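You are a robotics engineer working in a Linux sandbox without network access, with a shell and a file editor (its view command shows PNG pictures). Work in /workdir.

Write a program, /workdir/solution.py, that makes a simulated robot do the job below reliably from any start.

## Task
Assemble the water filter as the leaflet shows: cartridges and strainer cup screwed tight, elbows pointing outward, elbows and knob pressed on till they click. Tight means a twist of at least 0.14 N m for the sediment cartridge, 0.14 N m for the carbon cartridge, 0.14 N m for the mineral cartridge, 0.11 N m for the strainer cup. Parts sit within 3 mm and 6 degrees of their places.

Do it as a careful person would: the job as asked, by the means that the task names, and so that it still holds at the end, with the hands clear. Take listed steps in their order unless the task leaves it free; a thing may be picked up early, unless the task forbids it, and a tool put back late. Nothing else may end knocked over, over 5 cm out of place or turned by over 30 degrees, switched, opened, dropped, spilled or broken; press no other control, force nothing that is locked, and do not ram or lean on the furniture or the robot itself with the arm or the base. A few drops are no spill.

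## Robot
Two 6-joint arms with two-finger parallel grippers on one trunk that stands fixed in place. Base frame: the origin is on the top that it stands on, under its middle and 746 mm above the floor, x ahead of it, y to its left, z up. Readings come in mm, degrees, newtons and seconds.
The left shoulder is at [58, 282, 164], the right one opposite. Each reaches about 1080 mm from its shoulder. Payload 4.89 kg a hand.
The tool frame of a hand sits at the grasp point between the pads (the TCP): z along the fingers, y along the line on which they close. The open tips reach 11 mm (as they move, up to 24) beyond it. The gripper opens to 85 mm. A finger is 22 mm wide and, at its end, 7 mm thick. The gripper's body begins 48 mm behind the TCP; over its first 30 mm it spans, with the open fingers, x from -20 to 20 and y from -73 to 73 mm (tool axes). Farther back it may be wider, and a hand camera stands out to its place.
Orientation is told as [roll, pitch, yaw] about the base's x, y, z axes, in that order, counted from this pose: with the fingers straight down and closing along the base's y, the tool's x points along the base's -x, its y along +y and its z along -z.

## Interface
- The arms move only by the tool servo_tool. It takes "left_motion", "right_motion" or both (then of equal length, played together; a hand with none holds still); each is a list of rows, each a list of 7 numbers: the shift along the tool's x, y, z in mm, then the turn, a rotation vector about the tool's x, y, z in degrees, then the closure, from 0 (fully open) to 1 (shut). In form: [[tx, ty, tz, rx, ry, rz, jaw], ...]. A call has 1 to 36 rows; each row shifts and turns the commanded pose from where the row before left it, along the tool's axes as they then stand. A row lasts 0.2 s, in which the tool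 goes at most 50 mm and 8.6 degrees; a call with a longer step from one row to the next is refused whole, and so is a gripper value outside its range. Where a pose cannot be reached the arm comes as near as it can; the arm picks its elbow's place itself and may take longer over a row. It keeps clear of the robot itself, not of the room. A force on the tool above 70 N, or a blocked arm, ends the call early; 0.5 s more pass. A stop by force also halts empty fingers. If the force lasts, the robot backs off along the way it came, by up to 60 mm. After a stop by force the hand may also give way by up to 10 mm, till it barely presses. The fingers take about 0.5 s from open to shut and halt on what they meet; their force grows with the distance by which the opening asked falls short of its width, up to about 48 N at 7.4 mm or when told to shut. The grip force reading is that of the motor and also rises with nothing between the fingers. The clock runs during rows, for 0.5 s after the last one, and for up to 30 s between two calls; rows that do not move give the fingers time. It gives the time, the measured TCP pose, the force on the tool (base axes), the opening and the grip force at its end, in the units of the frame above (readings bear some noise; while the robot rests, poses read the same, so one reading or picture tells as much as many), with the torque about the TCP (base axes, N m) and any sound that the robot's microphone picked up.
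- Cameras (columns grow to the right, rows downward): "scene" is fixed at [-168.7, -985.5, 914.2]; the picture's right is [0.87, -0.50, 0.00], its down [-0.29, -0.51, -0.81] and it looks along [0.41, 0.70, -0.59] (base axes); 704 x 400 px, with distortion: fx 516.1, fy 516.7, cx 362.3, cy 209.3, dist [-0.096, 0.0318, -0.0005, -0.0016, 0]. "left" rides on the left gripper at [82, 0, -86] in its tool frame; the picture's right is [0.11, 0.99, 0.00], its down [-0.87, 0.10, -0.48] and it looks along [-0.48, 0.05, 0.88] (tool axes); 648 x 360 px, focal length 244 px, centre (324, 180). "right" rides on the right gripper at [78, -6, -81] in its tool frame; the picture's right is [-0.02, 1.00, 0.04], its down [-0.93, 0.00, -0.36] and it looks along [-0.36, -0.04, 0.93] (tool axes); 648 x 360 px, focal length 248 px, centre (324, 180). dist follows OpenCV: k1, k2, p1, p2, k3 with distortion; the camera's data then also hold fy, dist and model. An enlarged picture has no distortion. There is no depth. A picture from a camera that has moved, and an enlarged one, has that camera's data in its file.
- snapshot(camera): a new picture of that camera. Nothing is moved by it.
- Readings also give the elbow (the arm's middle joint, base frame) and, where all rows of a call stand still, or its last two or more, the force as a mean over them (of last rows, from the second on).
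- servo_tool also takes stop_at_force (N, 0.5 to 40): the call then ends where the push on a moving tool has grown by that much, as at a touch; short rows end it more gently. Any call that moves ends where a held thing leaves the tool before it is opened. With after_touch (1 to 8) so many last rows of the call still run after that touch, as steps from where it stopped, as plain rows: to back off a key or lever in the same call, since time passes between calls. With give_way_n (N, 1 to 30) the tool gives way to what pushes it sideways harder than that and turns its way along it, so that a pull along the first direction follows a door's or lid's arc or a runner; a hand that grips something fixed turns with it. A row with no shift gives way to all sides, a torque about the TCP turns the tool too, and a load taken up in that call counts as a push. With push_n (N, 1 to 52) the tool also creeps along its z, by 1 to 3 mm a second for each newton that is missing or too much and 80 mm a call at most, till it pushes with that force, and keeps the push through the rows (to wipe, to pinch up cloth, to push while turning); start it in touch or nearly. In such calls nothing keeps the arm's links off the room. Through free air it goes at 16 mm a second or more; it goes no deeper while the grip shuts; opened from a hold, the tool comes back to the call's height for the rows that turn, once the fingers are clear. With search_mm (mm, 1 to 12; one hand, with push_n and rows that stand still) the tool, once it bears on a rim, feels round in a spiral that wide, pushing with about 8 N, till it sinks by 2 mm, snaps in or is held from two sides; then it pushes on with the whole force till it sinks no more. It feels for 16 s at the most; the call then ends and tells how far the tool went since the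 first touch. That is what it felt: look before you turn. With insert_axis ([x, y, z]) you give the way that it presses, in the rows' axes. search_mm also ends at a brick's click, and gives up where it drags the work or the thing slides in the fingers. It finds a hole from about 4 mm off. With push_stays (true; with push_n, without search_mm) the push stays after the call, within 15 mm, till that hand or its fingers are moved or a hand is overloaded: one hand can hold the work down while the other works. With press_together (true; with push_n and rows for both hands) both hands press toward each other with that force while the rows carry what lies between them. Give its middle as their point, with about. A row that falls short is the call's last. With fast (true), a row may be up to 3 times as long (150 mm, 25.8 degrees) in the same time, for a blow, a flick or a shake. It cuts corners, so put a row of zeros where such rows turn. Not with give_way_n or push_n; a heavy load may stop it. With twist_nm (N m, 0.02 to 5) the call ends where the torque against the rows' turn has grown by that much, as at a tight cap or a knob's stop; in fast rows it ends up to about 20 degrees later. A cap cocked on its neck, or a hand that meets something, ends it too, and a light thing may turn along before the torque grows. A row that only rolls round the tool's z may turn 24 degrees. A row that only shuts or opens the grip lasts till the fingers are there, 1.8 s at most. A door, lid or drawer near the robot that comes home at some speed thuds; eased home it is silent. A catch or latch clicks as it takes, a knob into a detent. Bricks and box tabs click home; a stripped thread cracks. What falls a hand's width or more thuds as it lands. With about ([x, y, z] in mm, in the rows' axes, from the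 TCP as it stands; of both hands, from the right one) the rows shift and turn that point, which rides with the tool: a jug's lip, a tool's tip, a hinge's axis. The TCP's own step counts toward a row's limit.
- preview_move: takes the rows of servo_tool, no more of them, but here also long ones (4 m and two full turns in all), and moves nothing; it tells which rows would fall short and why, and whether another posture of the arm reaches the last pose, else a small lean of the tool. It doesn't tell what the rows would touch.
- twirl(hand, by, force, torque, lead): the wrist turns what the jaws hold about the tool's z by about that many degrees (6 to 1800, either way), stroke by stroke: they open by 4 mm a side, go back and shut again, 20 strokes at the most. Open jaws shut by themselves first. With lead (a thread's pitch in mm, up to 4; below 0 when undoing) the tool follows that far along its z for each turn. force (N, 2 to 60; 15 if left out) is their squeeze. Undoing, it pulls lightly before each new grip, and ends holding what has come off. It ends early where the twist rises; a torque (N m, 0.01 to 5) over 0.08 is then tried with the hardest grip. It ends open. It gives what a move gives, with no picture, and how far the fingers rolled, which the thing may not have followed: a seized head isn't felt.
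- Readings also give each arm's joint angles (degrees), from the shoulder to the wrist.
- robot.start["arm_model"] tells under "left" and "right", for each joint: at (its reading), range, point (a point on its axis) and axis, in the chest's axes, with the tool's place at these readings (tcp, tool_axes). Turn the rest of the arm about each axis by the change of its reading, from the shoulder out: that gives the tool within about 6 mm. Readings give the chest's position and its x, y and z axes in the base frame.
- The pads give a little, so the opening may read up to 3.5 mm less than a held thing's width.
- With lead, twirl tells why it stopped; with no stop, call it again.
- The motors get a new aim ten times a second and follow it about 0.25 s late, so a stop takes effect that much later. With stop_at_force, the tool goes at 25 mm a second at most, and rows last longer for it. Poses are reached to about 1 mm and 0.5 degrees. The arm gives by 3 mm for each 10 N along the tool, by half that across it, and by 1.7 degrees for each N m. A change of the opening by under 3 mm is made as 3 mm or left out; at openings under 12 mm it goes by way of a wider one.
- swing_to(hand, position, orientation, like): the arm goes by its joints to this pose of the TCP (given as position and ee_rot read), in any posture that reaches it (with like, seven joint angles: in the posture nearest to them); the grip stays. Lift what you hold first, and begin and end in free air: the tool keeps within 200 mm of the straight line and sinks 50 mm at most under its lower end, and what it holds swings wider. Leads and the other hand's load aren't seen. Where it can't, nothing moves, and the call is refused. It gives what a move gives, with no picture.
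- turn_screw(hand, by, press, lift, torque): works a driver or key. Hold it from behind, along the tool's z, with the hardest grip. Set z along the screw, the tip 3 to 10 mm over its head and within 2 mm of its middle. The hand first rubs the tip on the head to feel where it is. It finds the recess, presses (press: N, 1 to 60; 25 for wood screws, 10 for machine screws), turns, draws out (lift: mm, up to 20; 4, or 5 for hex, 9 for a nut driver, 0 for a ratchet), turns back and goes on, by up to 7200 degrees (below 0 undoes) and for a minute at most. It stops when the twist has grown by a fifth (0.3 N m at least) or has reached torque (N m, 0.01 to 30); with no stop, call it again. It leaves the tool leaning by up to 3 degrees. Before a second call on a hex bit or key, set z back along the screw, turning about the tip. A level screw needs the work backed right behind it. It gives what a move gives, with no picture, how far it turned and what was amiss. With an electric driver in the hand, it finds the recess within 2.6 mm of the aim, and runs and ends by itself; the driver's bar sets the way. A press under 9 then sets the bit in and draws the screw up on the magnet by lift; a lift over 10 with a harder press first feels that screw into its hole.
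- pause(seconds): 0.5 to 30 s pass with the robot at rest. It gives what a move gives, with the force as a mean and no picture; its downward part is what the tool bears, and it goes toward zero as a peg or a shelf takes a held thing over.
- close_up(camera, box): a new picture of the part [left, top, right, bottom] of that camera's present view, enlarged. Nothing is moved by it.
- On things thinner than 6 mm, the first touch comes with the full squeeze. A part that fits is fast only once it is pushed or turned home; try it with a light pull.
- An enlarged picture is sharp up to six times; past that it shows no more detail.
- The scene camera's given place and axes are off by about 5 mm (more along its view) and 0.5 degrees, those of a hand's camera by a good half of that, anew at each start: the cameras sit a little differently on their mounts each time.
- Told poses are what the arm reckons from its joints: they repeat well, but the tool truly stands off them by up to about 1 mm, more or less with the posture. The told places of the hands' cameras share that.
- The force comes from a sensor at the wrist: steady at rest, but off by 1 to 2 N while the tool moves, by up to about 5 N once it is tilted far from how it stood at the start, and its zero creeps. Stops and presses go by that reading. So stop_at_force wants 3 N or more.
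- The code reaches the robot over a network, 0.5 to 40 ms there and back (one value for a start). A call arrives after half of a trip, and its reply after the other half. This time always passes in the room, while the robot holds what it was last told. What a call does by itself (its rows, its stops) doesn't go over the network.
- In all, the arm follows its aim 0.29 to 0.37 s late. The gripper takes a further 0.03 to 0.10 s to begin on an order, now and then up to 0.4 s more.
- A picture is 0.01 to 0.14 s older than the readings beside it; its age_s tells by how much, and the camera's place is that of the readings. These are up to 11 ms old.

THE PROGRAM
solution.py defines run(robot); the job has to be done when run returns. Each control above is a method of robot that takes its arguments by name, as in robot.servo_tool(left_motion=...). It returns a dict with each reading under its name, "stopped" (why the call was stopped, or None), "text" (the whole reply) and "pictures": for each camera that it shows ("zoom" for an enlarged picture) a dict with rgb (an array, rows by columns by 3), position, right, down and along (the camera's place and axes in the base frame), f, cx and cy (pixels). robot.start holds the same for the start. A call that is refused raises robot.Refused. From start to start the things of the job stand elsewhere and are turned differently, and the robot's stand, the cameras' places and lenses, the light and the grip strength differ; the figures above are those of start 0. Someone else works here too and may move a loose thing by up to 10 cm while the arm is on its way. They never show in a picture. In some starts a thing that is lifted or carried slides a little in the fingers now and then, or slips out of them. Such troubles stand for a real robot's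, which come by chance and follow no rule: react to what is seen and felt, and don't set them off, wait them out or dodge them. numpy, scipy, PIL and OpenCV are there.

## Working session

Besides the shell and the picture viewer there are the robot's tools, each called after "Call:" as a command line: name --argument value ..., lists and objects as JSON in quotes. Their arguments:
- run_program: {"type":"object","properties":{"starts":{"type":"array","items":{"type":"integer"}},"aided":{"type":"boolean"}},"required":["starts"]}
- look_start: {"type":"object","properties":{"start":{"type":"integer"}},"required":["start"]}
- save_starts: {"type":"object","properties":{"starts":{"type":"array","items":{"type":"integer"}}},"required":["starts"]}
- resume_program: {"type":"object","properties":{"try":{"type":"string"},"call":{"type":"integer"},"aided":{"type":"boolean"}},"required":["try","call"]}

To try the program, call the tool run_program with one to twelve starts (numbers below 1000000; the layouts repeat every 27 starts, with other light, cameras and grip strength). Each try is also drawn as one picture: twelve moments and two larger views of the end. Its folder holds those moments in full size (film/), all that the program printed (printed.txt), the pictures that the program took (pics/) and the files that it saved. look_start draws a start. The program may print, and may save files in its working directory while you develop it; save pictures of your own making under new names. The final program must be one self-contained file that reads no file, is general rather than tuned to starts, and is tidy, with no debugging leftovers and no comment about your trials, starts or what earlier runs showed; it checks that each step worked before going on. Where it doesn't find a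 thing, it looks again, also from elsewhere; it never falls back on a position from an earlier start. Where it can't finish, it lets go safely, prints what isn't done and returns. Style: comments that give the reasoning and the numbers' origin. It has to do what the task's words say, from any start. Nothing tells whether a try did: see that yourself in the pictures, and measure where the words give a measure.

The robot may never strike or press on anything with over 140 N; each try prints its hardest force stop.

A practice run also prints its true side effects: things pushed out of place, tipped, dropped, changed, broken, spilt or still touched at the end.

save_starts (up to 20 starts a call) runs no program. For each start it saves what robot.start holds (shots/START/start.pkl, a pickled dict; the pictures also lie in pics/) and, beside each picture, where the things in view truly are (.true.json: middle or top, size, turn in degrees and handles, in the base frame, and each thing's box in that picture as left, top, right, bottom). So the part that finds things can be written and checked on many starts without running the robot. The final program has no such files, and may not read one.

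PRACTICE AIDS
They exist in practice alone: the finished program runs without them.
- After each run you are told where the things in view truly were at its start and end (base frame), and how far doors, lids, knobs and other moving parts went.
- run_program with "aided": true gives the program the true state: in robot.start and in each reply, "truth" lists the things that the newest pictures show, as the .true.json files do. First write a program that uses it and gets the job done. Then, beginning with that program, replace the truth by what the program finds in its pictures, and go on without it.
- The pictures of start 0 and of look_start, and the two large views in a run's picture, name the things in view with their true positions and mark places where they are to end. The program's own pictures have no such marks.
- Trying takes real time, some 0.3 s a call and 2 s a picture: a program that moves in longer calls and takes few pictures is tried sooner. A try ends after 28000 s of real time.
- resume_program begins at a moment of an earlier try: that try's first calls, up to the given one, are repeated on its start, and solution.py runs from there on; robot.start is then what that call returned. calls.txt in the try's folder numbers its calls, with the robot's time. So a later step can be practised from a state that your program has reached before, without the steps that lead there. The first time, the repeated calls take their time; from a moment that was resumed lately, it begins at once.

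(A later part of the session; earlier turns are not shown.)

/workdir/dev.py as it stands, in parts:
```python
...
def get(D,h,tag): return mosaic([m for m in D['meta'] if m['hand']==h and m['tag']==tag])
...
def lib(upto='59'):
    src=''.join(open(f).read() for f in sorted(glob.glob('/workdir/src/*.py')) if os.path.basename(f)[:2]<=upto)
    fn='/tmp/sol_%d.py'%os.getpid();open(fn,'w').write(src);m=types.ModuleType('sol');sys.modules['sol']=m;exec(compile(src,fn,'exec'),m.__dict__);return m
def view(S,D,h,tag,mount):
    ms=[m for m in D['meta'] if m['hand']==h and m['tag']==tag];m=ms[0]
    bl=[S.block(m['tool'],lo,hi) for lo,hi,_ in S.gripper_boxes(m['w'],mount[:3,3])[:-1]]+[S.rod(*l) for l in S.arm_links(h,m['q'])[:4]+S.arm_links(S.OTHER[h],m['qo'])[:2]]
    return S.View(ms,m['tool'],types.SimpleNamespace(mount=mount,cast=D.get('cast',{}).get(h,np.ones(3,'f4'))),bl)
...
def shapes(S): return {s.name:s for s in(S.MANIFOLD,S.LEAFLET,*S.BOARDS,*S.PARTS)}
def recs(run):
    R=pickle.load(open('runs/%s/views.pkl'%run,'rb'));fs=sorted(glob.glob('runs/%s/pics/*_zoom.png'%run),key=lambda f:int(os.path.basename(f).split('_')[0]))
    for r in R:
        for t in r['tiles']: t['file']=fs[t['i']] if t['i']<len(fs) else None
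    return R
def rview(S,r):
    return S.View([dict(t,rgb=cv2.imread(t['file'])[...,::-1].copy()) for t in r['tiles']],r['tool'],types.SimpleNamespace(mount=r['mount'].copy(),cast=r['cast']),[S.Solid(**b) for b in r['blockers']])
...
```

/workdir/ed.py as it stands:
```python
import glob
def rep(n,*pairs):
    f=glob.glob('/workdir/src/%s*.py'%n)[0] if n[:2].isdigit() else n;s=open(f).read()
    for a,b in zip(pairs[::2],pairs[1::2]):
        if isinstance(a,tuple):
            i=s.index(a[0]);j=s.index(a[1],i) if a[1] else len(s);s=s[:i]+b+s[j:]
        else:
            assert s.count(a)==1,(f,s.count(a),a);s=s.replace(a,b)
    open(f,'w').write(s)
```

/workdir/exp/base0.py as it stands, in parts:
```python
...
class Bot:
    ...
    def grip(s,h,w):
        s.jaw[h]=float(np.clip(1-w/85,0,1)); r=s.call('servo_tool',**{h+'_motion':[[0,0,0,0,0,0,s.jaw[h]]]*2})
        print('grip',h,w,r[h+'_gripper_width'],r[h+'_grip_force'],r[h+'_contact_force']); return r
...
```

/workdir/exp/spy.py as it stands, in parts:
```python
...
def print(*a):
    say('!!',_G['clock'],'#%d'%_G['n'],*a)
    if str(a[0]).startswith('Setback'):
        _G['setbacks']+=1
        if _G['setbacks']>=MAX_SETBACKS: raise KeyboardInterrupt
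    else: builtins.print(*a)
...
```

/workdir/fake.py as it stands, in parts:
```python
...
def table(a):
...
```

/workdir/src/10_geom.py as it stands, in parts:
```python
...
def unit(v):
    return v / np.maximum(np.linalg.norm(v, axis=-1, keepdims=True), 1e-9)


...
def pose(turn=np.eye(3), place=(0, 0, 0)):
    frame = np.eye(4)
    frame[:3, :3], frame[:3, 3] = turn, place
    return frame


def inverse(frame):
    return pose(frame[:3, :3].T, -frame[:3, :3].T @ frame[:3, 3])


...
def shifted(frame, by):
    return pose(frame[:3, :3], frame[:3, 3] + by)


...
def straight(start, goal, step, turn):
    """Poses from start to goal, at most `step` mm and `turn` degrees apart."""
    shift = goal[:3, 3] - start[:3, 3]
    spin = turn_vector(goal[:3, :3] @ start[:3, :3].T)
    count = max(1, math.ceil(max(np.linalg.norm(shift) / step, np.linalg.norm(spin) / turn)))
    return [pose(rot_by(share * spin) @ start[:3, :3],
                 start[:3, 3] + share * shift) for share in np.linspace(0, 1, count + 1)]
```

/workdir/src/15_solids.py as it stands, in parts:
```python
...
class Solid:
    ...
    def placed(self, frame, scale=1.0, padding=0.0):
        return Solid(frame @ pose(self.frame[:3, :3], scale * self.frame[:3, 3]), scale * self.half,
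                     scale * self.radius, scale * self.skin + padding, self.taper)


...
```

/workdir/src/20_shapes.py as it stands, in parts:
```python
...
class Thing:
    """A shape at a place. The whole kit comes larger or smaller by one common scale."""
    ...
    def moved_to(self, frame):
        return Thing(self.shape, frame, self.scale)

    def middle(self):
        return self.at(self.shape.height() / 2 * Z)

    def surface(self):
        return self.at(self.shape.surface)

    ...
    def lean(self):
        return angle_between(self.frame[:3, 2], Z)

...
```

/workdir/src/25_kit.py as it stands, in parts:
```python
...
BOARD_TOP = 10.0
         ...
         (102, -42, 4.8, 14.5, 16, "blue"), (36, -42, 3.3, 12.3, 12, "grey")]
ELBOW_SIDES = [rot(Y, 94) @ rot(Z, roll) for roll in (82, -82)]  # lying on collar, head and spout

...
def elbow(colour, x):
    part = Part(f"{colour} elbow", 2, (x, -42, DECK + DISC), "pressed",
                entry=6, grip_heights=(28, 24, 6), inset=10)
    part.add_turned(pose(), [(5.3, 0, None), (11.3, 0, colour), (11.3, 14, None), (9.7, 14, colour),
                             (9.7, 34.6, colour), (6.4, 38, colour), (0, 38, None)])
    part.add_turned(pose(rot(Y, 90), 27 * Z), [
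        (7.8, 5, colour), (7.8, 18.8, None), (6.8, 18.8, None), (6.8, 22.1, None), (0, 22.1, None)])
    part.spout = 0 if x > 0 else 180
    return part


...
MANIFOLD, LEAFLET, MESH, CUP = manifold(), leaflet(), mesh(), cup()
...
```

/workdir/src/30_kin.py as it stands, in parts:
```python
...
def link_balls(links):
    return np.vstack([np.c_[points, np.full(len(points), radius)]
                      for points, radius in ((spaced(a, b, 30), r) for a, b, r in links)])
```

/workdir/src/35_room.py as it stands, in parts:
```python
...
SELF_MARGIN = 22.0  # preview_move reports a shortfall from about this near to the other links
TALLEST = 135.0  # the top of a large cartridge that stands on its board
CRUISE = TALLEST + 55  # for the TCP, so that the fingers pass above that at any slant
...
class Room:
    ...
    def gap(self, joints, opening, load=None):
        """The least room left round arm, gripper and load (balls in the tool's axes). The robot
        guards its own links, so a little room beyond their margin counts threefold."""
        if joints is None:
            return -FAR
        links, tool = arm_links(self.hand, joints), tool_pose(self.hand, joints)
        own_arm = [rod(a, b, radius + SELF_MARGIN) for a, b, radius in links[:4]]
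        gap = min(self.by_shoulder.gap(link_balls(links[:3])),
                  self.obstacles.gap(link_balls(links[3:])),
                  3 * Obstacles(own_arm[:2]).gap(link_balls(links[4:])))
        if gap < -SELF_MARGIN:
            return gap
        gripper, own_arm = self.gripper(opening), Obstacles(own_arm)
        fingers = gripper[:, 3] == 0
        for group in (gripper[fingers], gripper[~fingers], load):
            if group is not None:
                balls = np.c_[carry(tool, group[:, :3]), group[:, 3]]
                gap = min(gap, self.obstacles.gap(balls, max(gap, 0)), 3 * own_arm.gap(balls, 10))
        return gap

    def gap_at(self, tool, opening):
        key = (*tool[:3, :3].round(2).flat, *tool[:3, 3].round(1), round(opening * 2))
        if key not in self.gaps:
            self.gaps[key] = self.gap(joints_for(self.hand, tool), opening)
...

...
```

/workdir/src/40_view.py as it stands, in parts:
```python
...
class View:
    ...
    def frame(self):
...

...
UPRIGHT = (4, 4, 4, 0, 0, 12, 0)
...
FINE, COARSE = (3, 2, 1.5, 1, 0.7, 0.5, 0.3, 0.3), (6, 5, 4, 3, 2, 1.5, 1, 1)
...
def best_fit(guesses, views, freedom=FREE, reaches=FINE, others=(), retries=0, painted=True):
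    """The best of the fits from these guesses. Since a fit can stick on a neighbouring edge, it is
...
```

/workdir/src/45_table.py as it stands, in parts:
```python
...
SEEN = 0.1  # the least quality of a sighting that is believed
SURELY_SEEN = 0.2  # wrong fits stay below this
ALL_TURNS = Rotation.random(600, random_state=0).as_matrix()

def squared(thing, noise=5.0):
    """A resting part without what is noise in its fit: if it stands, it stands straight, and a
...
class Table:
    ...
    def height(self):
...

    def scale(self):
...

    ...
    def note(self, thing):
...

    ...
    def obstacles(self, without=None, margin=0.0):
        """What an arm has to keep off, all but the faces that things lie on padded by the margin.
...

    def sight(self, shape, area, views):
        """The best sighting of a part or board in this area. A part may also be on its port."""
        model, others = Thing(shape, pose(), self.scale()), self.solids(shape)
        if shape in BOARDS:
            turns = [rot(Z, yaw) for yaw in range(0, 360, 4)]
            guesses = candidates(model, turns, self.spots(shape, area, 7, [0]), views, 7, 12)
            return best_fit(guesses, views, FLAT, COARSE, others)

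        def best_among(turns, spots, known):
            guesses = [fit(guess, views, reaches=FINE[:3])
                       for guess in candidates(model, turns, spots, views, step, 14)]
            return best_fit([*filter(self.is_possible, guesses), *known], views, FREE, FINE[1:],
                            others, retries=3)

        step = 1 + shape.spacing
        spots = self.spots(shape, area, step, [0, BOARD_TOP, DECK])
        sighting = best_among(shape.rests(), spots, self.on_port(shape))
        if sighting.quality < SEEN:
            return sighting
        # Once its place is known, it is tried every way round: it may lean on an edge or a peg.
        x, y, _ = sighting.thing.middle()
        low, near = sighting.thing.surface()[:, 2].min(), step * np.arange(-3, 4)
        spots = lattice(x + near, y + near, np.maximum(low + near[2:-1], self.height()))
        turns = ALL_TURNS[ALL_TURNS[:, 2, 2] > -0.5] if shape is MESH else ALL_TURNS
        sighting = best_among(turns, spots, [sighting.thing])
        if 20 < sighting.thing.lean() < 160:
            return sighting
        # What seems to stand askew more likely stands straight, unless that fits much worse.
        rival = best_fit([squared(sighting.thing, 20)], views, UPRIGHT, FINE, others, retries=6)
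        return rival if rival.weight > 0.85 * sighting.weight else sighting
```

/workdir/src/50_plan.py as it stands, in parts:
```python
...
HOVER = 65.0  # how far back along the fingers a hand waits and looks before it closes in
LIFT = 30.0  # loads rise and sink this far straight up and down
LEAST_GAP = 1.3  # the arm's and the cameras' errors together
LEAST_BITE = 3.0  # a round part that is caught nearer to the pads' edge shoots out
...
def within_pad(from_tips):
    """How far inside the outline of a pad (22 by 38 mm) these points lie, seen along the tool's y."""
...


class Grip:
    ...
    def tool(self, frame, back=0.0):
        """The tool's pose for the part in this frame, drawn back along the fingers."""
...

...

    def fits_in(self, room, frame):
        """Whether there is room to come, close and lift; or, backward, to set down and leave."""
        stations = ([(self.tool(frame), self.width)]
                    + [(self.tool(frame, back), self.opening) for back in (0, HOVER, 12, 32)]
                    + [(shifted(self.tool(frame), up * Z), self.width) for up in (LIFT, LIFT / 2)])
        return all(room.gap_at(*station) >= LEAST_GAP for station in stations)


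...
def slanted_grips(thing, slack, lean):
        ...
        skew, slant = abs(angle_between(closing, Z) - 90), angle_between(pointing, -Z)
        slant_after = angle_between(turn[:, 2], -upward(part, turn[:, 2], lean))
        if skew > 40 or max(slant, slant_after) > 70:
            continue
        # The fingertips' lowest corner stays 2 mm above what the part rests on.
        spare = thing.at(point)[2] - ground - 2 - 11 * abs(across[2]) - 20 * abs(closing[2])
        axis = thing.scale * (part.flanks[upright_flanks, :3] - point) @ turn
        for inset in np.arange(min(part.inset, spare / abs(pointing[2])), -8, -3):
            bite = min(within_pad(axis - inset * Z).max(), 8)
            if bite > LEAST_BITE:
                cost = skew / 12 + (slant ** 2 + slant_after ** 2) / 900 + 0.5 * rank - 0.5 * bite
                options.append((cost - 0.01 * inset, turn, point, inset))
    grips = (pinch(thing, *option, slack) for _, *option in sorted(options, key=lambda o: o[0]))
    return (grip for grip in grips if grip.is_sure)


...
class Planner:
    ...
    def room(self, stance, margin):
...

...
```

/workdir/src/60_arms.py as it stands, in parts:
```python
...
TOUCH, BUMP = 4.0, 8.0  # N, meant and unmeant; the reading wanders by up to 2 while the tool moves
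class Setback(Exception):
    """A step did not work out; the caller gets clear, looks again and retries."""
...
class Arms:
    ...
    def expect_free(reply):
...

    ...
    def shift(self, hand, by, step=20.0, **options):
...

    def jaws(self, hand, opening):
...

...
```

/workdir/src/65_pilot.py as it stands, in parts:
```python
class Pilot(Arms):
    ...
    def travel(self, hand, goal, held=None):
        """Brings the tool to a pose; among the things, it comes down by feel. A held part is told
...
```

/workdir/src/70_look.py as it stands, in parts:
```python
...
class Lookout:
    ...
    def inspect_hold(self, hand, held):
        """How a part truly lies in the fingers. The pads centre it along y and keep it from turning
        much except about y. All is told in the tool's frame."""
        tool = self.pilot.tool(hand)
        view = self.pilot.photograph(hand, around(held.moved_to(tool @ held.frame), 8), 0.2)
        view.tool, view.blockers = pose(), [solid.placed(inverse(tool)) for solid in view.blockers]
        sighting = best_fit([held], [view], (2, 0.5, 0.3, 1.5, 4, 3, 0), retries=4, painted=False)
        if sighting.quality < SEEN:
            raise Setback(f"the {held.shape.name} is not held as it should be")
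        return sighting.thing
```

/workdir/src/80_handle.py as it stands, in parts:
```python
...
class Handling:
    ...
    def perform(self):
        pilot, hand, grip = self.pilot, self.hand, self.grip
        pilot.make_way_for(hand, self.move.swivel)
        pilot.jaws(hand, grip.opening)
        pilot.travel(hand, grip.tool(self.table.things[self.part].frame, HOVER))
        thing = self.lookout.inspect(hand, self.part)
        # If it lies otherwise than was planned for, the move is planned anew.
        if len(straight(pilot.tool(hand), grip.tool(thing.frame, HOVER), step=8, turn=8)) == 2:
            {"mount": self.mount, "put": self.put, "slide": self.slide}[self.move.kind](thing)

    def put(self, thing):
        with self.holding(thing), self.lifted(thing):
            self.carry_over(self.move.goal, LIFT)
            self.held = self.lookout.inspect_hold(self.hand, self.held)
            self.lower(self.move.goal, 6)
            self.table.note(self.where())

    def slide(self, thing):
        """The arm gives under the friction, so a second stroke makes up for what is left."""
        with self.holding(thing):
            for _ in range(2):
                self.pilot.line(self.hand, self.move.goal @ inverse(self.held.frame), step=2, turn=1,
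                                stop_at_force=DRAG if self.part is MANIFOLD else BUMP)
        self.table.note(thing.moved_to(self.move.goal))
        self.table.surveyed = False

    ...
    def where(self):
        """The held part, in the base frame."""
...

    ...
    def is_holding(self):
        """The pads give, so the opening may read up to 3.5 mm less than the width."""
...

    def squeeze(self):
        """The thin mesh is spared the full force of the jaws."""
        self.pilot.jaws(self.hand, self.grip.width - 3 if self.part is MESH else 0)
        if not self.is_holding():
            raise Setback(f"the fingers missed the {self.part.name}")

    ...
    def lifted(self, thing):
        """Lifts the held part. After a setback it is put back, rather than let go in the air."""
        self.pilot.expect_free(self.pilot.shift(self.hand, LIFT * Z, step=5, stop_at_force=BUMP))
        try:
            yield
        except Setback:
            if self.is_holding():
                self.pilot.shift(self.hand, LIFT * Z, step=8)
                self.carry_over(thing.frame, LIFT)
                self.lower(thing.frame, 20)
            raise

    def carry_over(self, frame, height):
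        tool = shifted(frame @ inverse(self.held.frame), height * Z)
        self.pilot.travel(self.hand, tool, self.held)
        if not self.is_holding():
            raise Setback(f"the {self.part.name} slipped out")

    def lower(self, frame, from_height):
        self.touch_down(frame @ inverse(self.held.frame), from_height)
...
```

View /tmp/a.png

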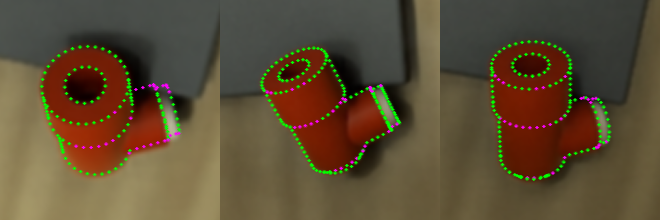

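```bash
cd /workdir; export OMP_NUM_THREADS=1 OPENBLAS_NUM_THREADS=1; sed 's/arc4[0-9]//' /tmp/a.txt | grep -v '=> ok [1-4][0-9]s$'; grep -c '=> ok' /tmp/a.txt; grep -c NOWAY /tmp/a.txt; python - <<'E'
from ed import rep
rep('45','Rotation.random(600,','Rotation.random(1500,','others, retries=3)','others, retries=12)',
('        if 20 < sighting.thing.lean() < 160:',None),'''        if not 20 < sighting.thing.lean() < 160:
            # What seems to stand askew more likely stands straight, unless that fits much worse.
            rival = best_fit([squared(sighting.thing, 20)], views, UPRIGHT, FINE, others, retries=6)
            sighting = rival if rival.weight > 0.85 * sighting.weight else sighting
        sighting.thing = self.grounded(squared(sighting.thing))
        return sighting
''',
'''    def sight(self''','''    def grounded(self, thing):
        """Views from above tell heights least well, so the table or a board settles it."""
        for level in (0, BOARD_TOP * self.scale()):
            gap = thing.surface()[:, 2].min() - self.height() - level
            if abs(gap) < 2.5:
                return thing.moved_to(shifted(thing.frame, -gap * Z))
        return thing

    def sight(self''')
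rep('35','self.obstacles.gap(link_balls(links[3:])),','self.obstacles.gap(link_balls(links[3:])) - LINK_MARGIN,',
'TALLEST =','LINK_MARGIN = 10.0  # the rims of the wrist\'s housings stand out of the capsules by this much\nTALLEST =')
rep('25','grip_heights=(28, 24, 6)','grip_heights=(28, 24, 20, 6)',
'''ELBOW_SIDES =''','''SPOUT_END = np.array([22.1, 0, 27])  # on an elbow
ELBOW_SIDES =''')
rep('50',
'''            bite = min(within_pad(axis - inset * Z).max(), 8)
            if bite > LEAST_BITE:''','''            bite = min(within_pad(axis - inset * Z).max(), 8)
            if part.spout is not None and abs(turn[0, 1]) > 0.9 and point[2] > 14:
                spout_end = thing.scale * (SPOUT_END - point) @ turn - inset * Z
                bite = min(bite, within_pad(spout_end[None])[0] + 2)  # a flat end needs less
            if bite > max(LEAST_BITE, slack - 1.5):''',
'''    def fits_in(self, room, frame):''','''    def fits_in(self, room, frame, gap=LEAST_GAP):''',
'room.gap_at(*station) >= LEAST_GAP for','room.gap_at(*station) >= gap for')
rep('80','''        if len(straight(pilot.tool(hand), grip.tool(thing.frame, HOVER), step=8, turn=8)) == 2:
''','''        is_near = len(straight(pilot.tool(hand), grip.tool(thing.frame, HOVER), 8, 8)) == 2
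        if is_near and grip.fits_in(pilot.room(hand, self.part, -4), thing.frame, gap=0):
''',
'self.table.note(self.where())','self.table.note(thing.moved_to(self.move.goal))',
'''        self.pilot.jaws(self.hand, self.grip.width - 3 if self.part is MESH else 0)
        if not self.is_holding():''','''        reply = self.pilot.jaws(self.hand, self.grip.width - 3 if self.part is MESH else 0)
        if reply["stopped"] or not self.is_holding():''',
('        self.pilot.expect_free(self.pilot.shift(self.hand, LIFT * Z, step=5','        except Setback:'),'''        self.pilot.expect_free(self.pilot.shift(self.hand, LIFT * Z, step=5, stop_at_force=BUMP))
        try:
            self.check_hold()
            yield
''',
'''        self.pilot.travel(self.hand, tool, self.held)
        if not''','''        self.pilot.travel(self.hand, tool, self.held)
        self.check_hold()

    def check_hold(self):
        if not''')
rep('70',('        sighting = best_fit([held], [view]','        if sighting.quality < SEEN:\n            raise Setback(f"the {held'),'''        steady = best_fit([held], [view], (2, 0.5, 0.3, 1.5, 4, 3, 0), retries=4, painted=False)
        downward = unit(tool[2, :3] * [-1, 0, -1])
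        guesses = [held.moved_to(shifted(held.frame, way * downward)) for way in range(2, 24, 3)]
        slid = best_fit(guesses, [view], (2, 0.5, 1.5, 1.5, 6, 3, 0), retries=8, painted=False)
        sighting = slid if slid.quality > 1.2 * steady.quality else steady
''')
E
cat > t25.py <<'E'
from dev import *
S=lib();from sol import *
SH=shapes(S);np.set_printoptions(precision=1);A=[]
for run in sorted(os.path.basename(os.path.dirname(f)) for f in glob.glob('runs/%s_*/views.pkl'%sys.argv[1])):
  for i,r in enumerate(recs(run)):
    if r['tag']!='inspect_hold' or not r['tiles'][-1]['file']: continue
    name,g,f,sc,q=r['fits'][0];u=r['truth'].get(name);view=rview(S,r);tool=r['tool'];held=Thing(SH[name],g,sc)
    view.tool, view.blockers = pose(), [solid.placed(inverse(tool)) for solid in view.blockers]
    steady = best_fit([held], [view], (2, 0.5, 0.3, 1.5, 4, 3, 0), retries=4, painted=False)
    downward = unit(tool[2, :3] * [-1, 0, -1])
    guesses = [held.moved_to(shifted(held.frame, way * downward)) for way in range(2, 24, 3)]
    slid = best_fit(guesses, [view], (2, 0.5, 1.5, 1.5, 6, 3, 0), retries=8, painted=False)
    def e(s):
        t=s.thing.moved_to(tool@s.thing.frame);return t.middle()+(t.frame[:3,0]*5.4*t.scale if t.shape.spout is not None else 0)-u['centre']
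    A.append((np.linalg.norm(e(steady)),np.linalg.norm(e(slid))))
    if slid.quality>1.12*steady.quality or A[-1][0]>4: print(run,i,name[:4],'q%.2f %.2f'%(steady.quality,slid.quality),'w%.0f %.0f'%(steady.weight,slid.weight),e(steady),e(slid))
print(len(A),np.percentile(A,[50,90],axis=0))
E
timeout 550 python t25.py 019
```

```text
17:6 se:LsL ca:LsL mi:Ll[33s]RsR me:L st:RsR re:RsR bl:RlLsL fl:L35 => ok 56s
24:4 se:R35sR ca:LsL mi:LsL me:R st:RsR re:L35l!4.0LsL bl:RsR
45
0
019_start1 94 blue q0.35 0.41 w53 63 [ 0.   0.2 -0.7] [ 0.2 -0.8  2.2]
019_start1 96 blue q0.36 0.40 w56 64 [ 0.2 -0.7 -0.3] [0.  0.5 1.5]
019_start13 36 sedi q0.12 0.39 w20 66 [-2.8 -0.  16.3] [-0.8  0.3 -0.1]
019_start13 76 stra q0.29 0.35 w53 66 [0.6 0.5 0.1] [-0.9  1.   2.2]
019_start13 81 red  q0.34 0.33 w44 55 [-1.1 -2.3  4.1] [ 0.   1.  -1.3]
019_start13 93 red  q0.33 0.37 w49 56 [ 1.2  0.9 -0.3] [0.1 1.1 1.4]
019_start13 100 blue q0.37 0.44 w55 67 [ 0.1 -0.9 -0.2] [1.  1.8 1.7]
019_start13 111 flow q0.04 0.35 w5 42 [ 2.3 -0.2  8.2] [-0.9 -0.3 -0.7]
019_start22 46 mine q0.35 0.44 w62 78 [ 0.9 -0.3  0.4] [ 0.6 -1.5 -0.3]
019_start7 46 stra q0.43 0.49 w70 75 [ 0.  -0.7  3.1] [-0.2 -0.1  1.5]
019_start7 92 flow q0.19 0.37 w24 46 [2.5 0.  5. ] [-0.8  1.1 -0.9]
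019_start9 82 blue q0.36 0.42 w55 64 [-0.6 -0.6 -0.7] [-0.5  0.4  0.9]
111 [[1.1 1.3]
 [2.3 2.4]]
```

```bash
cd /workdir; export OMP_NUM_THREADS=1 OPENBLAS_NUM_THREADS=1; sed -i 's/slid.quality > 1.2 \* steady/slid.quality > 1.3 * steady/' src/70_look.py; tail -3 /tmp/a.txt; pkill -f fake.py; (timeout 560 python fake.py 1 16 20 22 24 13 7 17 > /tmp/a.txt 2>&1 &); timeout 560 python fake.py 0 2 3 4 5 6 8 9 10 11 12 > /tmp/b.txt; sleep 30; cat /tmp/a.txt /tmp/b.txt | sed 's/ se:.* st:/ st:/; s/arc4[0-9]//'
```

```text
24:4 se:R35sR ca:LsL mi:LsL me:R st:RsRarc45 re:L35l!4.0LsL bl:RsR fl:R => ok 27s
24:5 se:LsL ca:RsR mi:LlLsL me:R st:RsRarc45 re:RsL bl:RlRsR fl:R => ok 23s
24:6 se:LsL ca:LsL mi:LsL
Still running in the background as job /tmp/bash_jobs.1000/bc77b4d56471 (pid 6633).
```

```bash
cd /workdir; sleep 15; cat /tmp/a.txt /tmp/b.txt | sed 's/ se:.* st:/ st:/; s/arc4[0-9]//'; grep -l 'MOVE.*mesh.*lean 90' runs/01[689]*/log.txt; grep -h 'inspect mesh.*lean[89]' runs/01[689]*/log.txt | head -3
```

```text
1 ma:RSLIDE[66s] st:L35sL re:L35l!4.0R35sL bl:RlRsR fl:RsL => ok 97s
16 ma:RSLIDE[59s] st:RlRsR re:LsL bl:RlRsR fl:RsR => ok 79s
20 st:RsR re:LlLsR bl:Rl!4.0RsR fl:L => ok 19s
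22 st:RlRsL re:LsR bl:RsR fl:L => ok 18s
24 st:RsR re:RlRsL bl:RlRsR fl:R => ok 17s
13 st:RsR re:Rl!4.0RsR bl:Rl!4.0RsR fl:L => ok 23s
7 st:RsLarc39 re:LlRsR bl:RlRsR fl:L => ok 19s
17 st:RsL re:RlRsR bl:LsL fl:RsL => ok 19s
0 st:RsR re:LsL bl:LsL fl:L => ok 17s
2 st:RsR re:RlLsL bl:RlRsR fl:R => ok 22s
3 st:RsL re:LlRsL bl:RsR fl:RsL => ok 27s
4 st:RlRsR re:RlRsL bl:RsR fl:L => ok 20s
5 st:RlRsR re:RlRsR bl:RsL fl:R => ok 17s
6 st:RsR re:RSLIDERlRsR bl:Rl!4.0RsR fl:L => ok 17s
8 se:LsL ca:LsL mi:RsR<Setback: no hand gets at the mesh strainer.>
```

```bash
cd /workdir; export OMP_NUM_THREADS=1 OPENBLAS_NUM_THREADS=1; grep 'MOVE.*mesh\|search mesh' runs/016_start8/log.txt | head -4; python - <<'E'
from fake import *
T=table('8');print({s.name[:4]:(t.middle().round().tolist(),round(t.lean())) for s,t in T.things.items()})
E
```

```text
  search mesh [431.4 -130.9 8.3] lean0.0 ERR[-0.6 0.1 1.3] 0.0 q0.21,0.17,0.18,0.17 v22
  search mesh [431.5 -130.6 8.8] lean0.0 ERR[-0.5 0.4 1.8] 0.0 q0.20,0.18,0.18,0.15 v37
MOVE 660 #376 mesh strainer right 0 mount slant 0>0 w13.8/25.8
  search mesh [309.1 178.7 44.7] lean0.0 ERR[-0.9 -0.3 3.7] 0.0 q0.32,0.31,0.04 v69
{'mani': ([275.0, 138.0, 16.0], 0), 'leaf': ([484.0, 101.0, 124.0], 0), 'sedi': ([324.0, 385.0, 23.0], 90), 'mine': ([224.0, 314.0, 23.0], 90), 'red ': ([397.0, -207.0, 3.0], 93), 'blue': ([329.0, -90.0, 11.0], 94), 'flow': ([251.0, -185.0, 13.0], 0), 'carb': ([437.0, 288.0, 15.0], 90), 'stra': ([344.0, -25.0, 8.0], 92), 'mesh': ([431.0, -131.0, 6.0], 180), 'cart': ([328.0, 352.0, -0.0], 0), 'fitt': ([276.0, -145.0, -0.0], 0)}
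```

```bash
cd /workdir && ls && wc -l src/* && cat build.sh
```

```text
__pycache__
build.sh
dev.py
dims.py
ed.py
exp
fake.py
grid.py
lg.sh
mem.sh
mktables.py
mont.py
old
ov.sh
pics
runs
short.sh
shots
sm.sh
solution.py
sq.py
src
start0
t1.py
t10.py
t11.py
t12.py
t13.py
t14.py
t15.py
t16.py
t17.py
t18.py
t19.py
t2.py
t20.py
t21.py
t22.py
t23.py
t24.py
t25.py
t3.py
t4.py
t5.py
t6.py
t7.py
t8.py
t9.py
tab.py
tables
tri.py
vw.py
    13 src/00_head.py
    81 src/10_geom.py
    86 src/15_solids.py
   116 src/20_shapes.py
   127 src/25_kit.py
   118 src/30_kin.py
   138 src/35_room.py
   288 src/40_view.py
   143 src/45_table.py
   342 src/50_plan.py
   111 src/60_arms.py
    79 src/65_pilot.py
   154 src/70_look.py
   230 src/80_handle.py
    67 src/90_job.py
  2093 total
# usage: build.sh [max_setbacks]  (no argument: final build)
cd /workdir; cat src/*.py > solution.py
if [ -n "$1" ]; then echo "MAX_SETBACKS=$1" >> solution.py; cat exp/spy.py >> solution.py; fi
if [ -n "$2" ]; then cat $2 >> solution.py; fi
python -m py_compile solution.py && (python -m pyflakes solution.py 2>/dev/null; true)
```

```bash
cd /workdir && cat src/00_head.py src/10_geom.py src/15_solids.py
```

```text
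"""Assembles the water filter in the order of its leaflet."""
import collections
import contextlib
import functools
import itertools
import math
import re
import time

import cv2
import numpy as np
from scipy.spatial.transform import Rotation


# ---------------------------------------------------------------------------
# Poses (4 x 4 matrices in the base frame; mm and degrees throughout)
# ---------------------------------------------------------------------------

X, Y, Z = np.eye(3)
DOWN = np.diag([-1.0, 1.0, -1.0])  # the tool's axes when its orientation reads zero


def unit(v):
    return v / np.maximum(np.linalg.norm(v, axis=-1, keepdims=True), 1e-9)


def rot_by(turn_vector):
    return cv2.Rodrigues(np.radians(turn_vector))[0]


def rot(axis, degrees):
    return rot_by(degrees * unit(np.asarray(axis, float)))


def pose(turn=np.eye(3), place=(0, 0, 0)):
    frame = np.eye(4)
    frame[:3, :3], frame[:3, 3] = turn, place
    return frame


def inverse(frame):
    return pose(frame[:3, :3].T, -frame[:3, :3].T @ frame[:3, 3])


def carry(frame, points):
    """Points given in a frame, told in the frame's parent."""
    return np.asarray(points, float) @ frame[:3, :3].T + frame[:3, 3]


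def shifted(frame, by):
    return pose(frame[:3, :3], frame[:3, 3] + by)


def turned(frame, turn, about):
    return pose(turn @ frame[:3, :3], about + turn @ (frame[:3, 3] - about))


def turn_vector(turn):
    return Rotation.from_matrix(turn).as_rotvec(degrees=True)


def angle_between(a, b):
    return math.degrees(math.acos(np.clip(unit(a) @ unit(b), -1, 1)))


def turn_onto(a, b):
    """The smallest turn that takes direction a to direction b."""
    return rot(np.cross(a, b), angle_between(a, b))


def heading(v):
    return math.degrees(math.atan2(v[1], v[0]))


def wrapped(degrees):
    return (degrees + 180) % 360 - 180


def lattice(*axes):
    return np.stack(np.meshgrid(*axes, indexing="ij"), -1).reshape(-1, len(axes)).astype(float)


def spaced(low, high, step):
    """Even steps from low to high, both included, none longer than step."""
    return np.linspace(low, high, math.ceil(np.linalg.norm(np.subtract(high, low)) / step) + 1)


def straight(start, goal, step, turn):
    """Poses from start to goal, at most `step` mm and `turn` degrees apart."""
    shift = goal[:3, 3] - start[:3, 3]
    spin = turn_vector(goal[:3, :3] @ start[:3, :3].T)
    count = max(1, math.ceil(max(np.linalg.norm(shift) / step, np.linalg.norm(spin) / turn)))
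    return [pose(rot_by(share * spin) @ start[:3, :3],
                 start[:3, 3] + share * shift) for share in np.linspace(0, 1, count + 1)]


# ---------------------------------------------------------------------------
# Solids: what is in the way of a hand or of a line of sight
# ---------------------------------------------------------------------------

FAR = 3000.0


class Solid:
    """A box whose upright edges are rounded by `radius` and that is padded all round by `skin`.
    With no length and width it is a cylinder (radius) or a capsule (skin). Lines of sight see a
    cylinder as a cone whose radius grows by `taper` for each mm of height."""

    def __init__(self, frame, half, radius=0.0, skin=0.0, taper=0.0):
        self.frame, self.half = frame, np.array(half, float)
        self.radius, self.skin, self.taper = radius, skin, taper

    def placed(self, frame, scale=1.0, padding=0.0):
        return Solid(frame @ pose(self.frame[:3, :3], scale * self.frame[:3, 3]), scale * self.half,
                     scale * self.radius, scale * self.skin + padding, self.taper)


def block(frame, low, high):
    return Solid(frame @ pose(place=np.add(low, high) / 2), np.subtract(high, low) / 2)


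def drum(frame, radius, low, high, taper=0.0):
    return Solid(frame @ pose(place=(low + high) / 2 * Z), (high - low) / 2 * Z, radius, 0, taper)


def rod(a, b, radius):
    along = unit(b - a)
    across = unit(np.cross(along, [0.3, 0.5, 0.7]))
    frame = pose(np.c_[across, np.cross(along, across), along], (a + b) / 2)
    return Solid(frame, np.linalg.norm(b - a) / 2 * Z, skin=radius)


def corner_distance(a, b):
    return np.sqrt(np.maximum(a, 0) ** 2 + np.maximum(b, 0) ** 2) + np.minimum(np.maximum(a, b), 0)


class Obstacles:
    """Many solids, packed so that one array operation deals with all of them."""

    def __init__(self, solids):
        self.axes = np.array([s.frame[:3, :3] for s in solids], np.float32)
        self.origin = np.array([s.frame[:3, 3] @ s.frame[:3, :3] for s in solids], np.float32)
        self.half = np.array([s.half for s in solids], np.float32)
        self.radius, self.skin, self.taper = np.array(
            [(s.radius, s.skin, s.taper) for s in solids], np.float32).T

    def distances(self, points, which=slice(None)):
        """Signed distance of each solid (rows) to each point (columns)."""
        local = np.asarray(points, np.float32) @ self.axes[which] - self.origin[which, None]
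        over = np.abs(local) - self.half[which, None]
        flat = corner_distance(over[..., 0], over[..., 1]) - self.radius[which, None]
        return corner_distance(flat, over[..., 2]) - self.skin[which, None]

    def gap(self, balls, enough=30.0):
        """The least room between these balls (x, y, z, radius) and the solids, up to `enough`."""
        middle = balls[:, :3].mean(axis=0)
        extent = (np.linalg.norm(balls[:, :3] - middle, axis=1) + balls[:, 3]).max()
        near = self.distances(middle[None])[:, 0] < extent + enough
        if not near.any():
            return enough
        return min(enough, float((self.distances(balls[:, :3], near) - balls[:, 3]).min()))

    def hide(self, points, eyes, shrink=0.1):
        """Which points a solid hides from their eyes. Solids shrink a little, so that points on
        their surface stay in sight."""
        start = np.asarray(points, np.float32) @ self.axes - self.origin[:, None]
        way = np.asarray(eyes - points, np.float32) @ self.axes + np.float32(1e-6)
        is_round = ~self.half[:, :2].any(axis=1)
        extent = self.half + self.skin[:, None] - shrink + np.outer(is_round, [FAR, FAR, 0])
        middle, spread = -start / way, extent[:, None].astype(np.float32) / np.abs(way)
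        enter = np.maximum.reduce([*(middle - spread).T, 0 * middle.T[0]]).T
        leave = np.minimum.reduce([*(middle + spread).T, 0 * middle.T[0] + 1]).T
        # Along the line, (distance from the axis)^2 - (the cone's radius)^2 is a t^2 + 2 b t + c.
        girth = np.where(is_round, self.radius + self.skin - shrink, 2 * FAR)[:, None]
        girth, growth = girth + self.taper[:, None] * start[..., 2], self.taper[:, None] * way[..., 2]
        a = way[..., 0] ** 2 + way[..., 1] ** 2 - growth ** 2
        b = start[..., 0] * way[..., 0] + start[..., 1] * way[..., 1] - girth * growth
        c = start[..., 0] ** 2 + start[..., 1] ** 2 - girth ** 2
        t = np.array([enter, leave, np.clip(-b / np.maximum(a, 1e-6), enter, leave)])
        return ((enter < leave) & ((a * t + 2 * b) * t + c < 0).any(axis=0)).any(axis=0)
```

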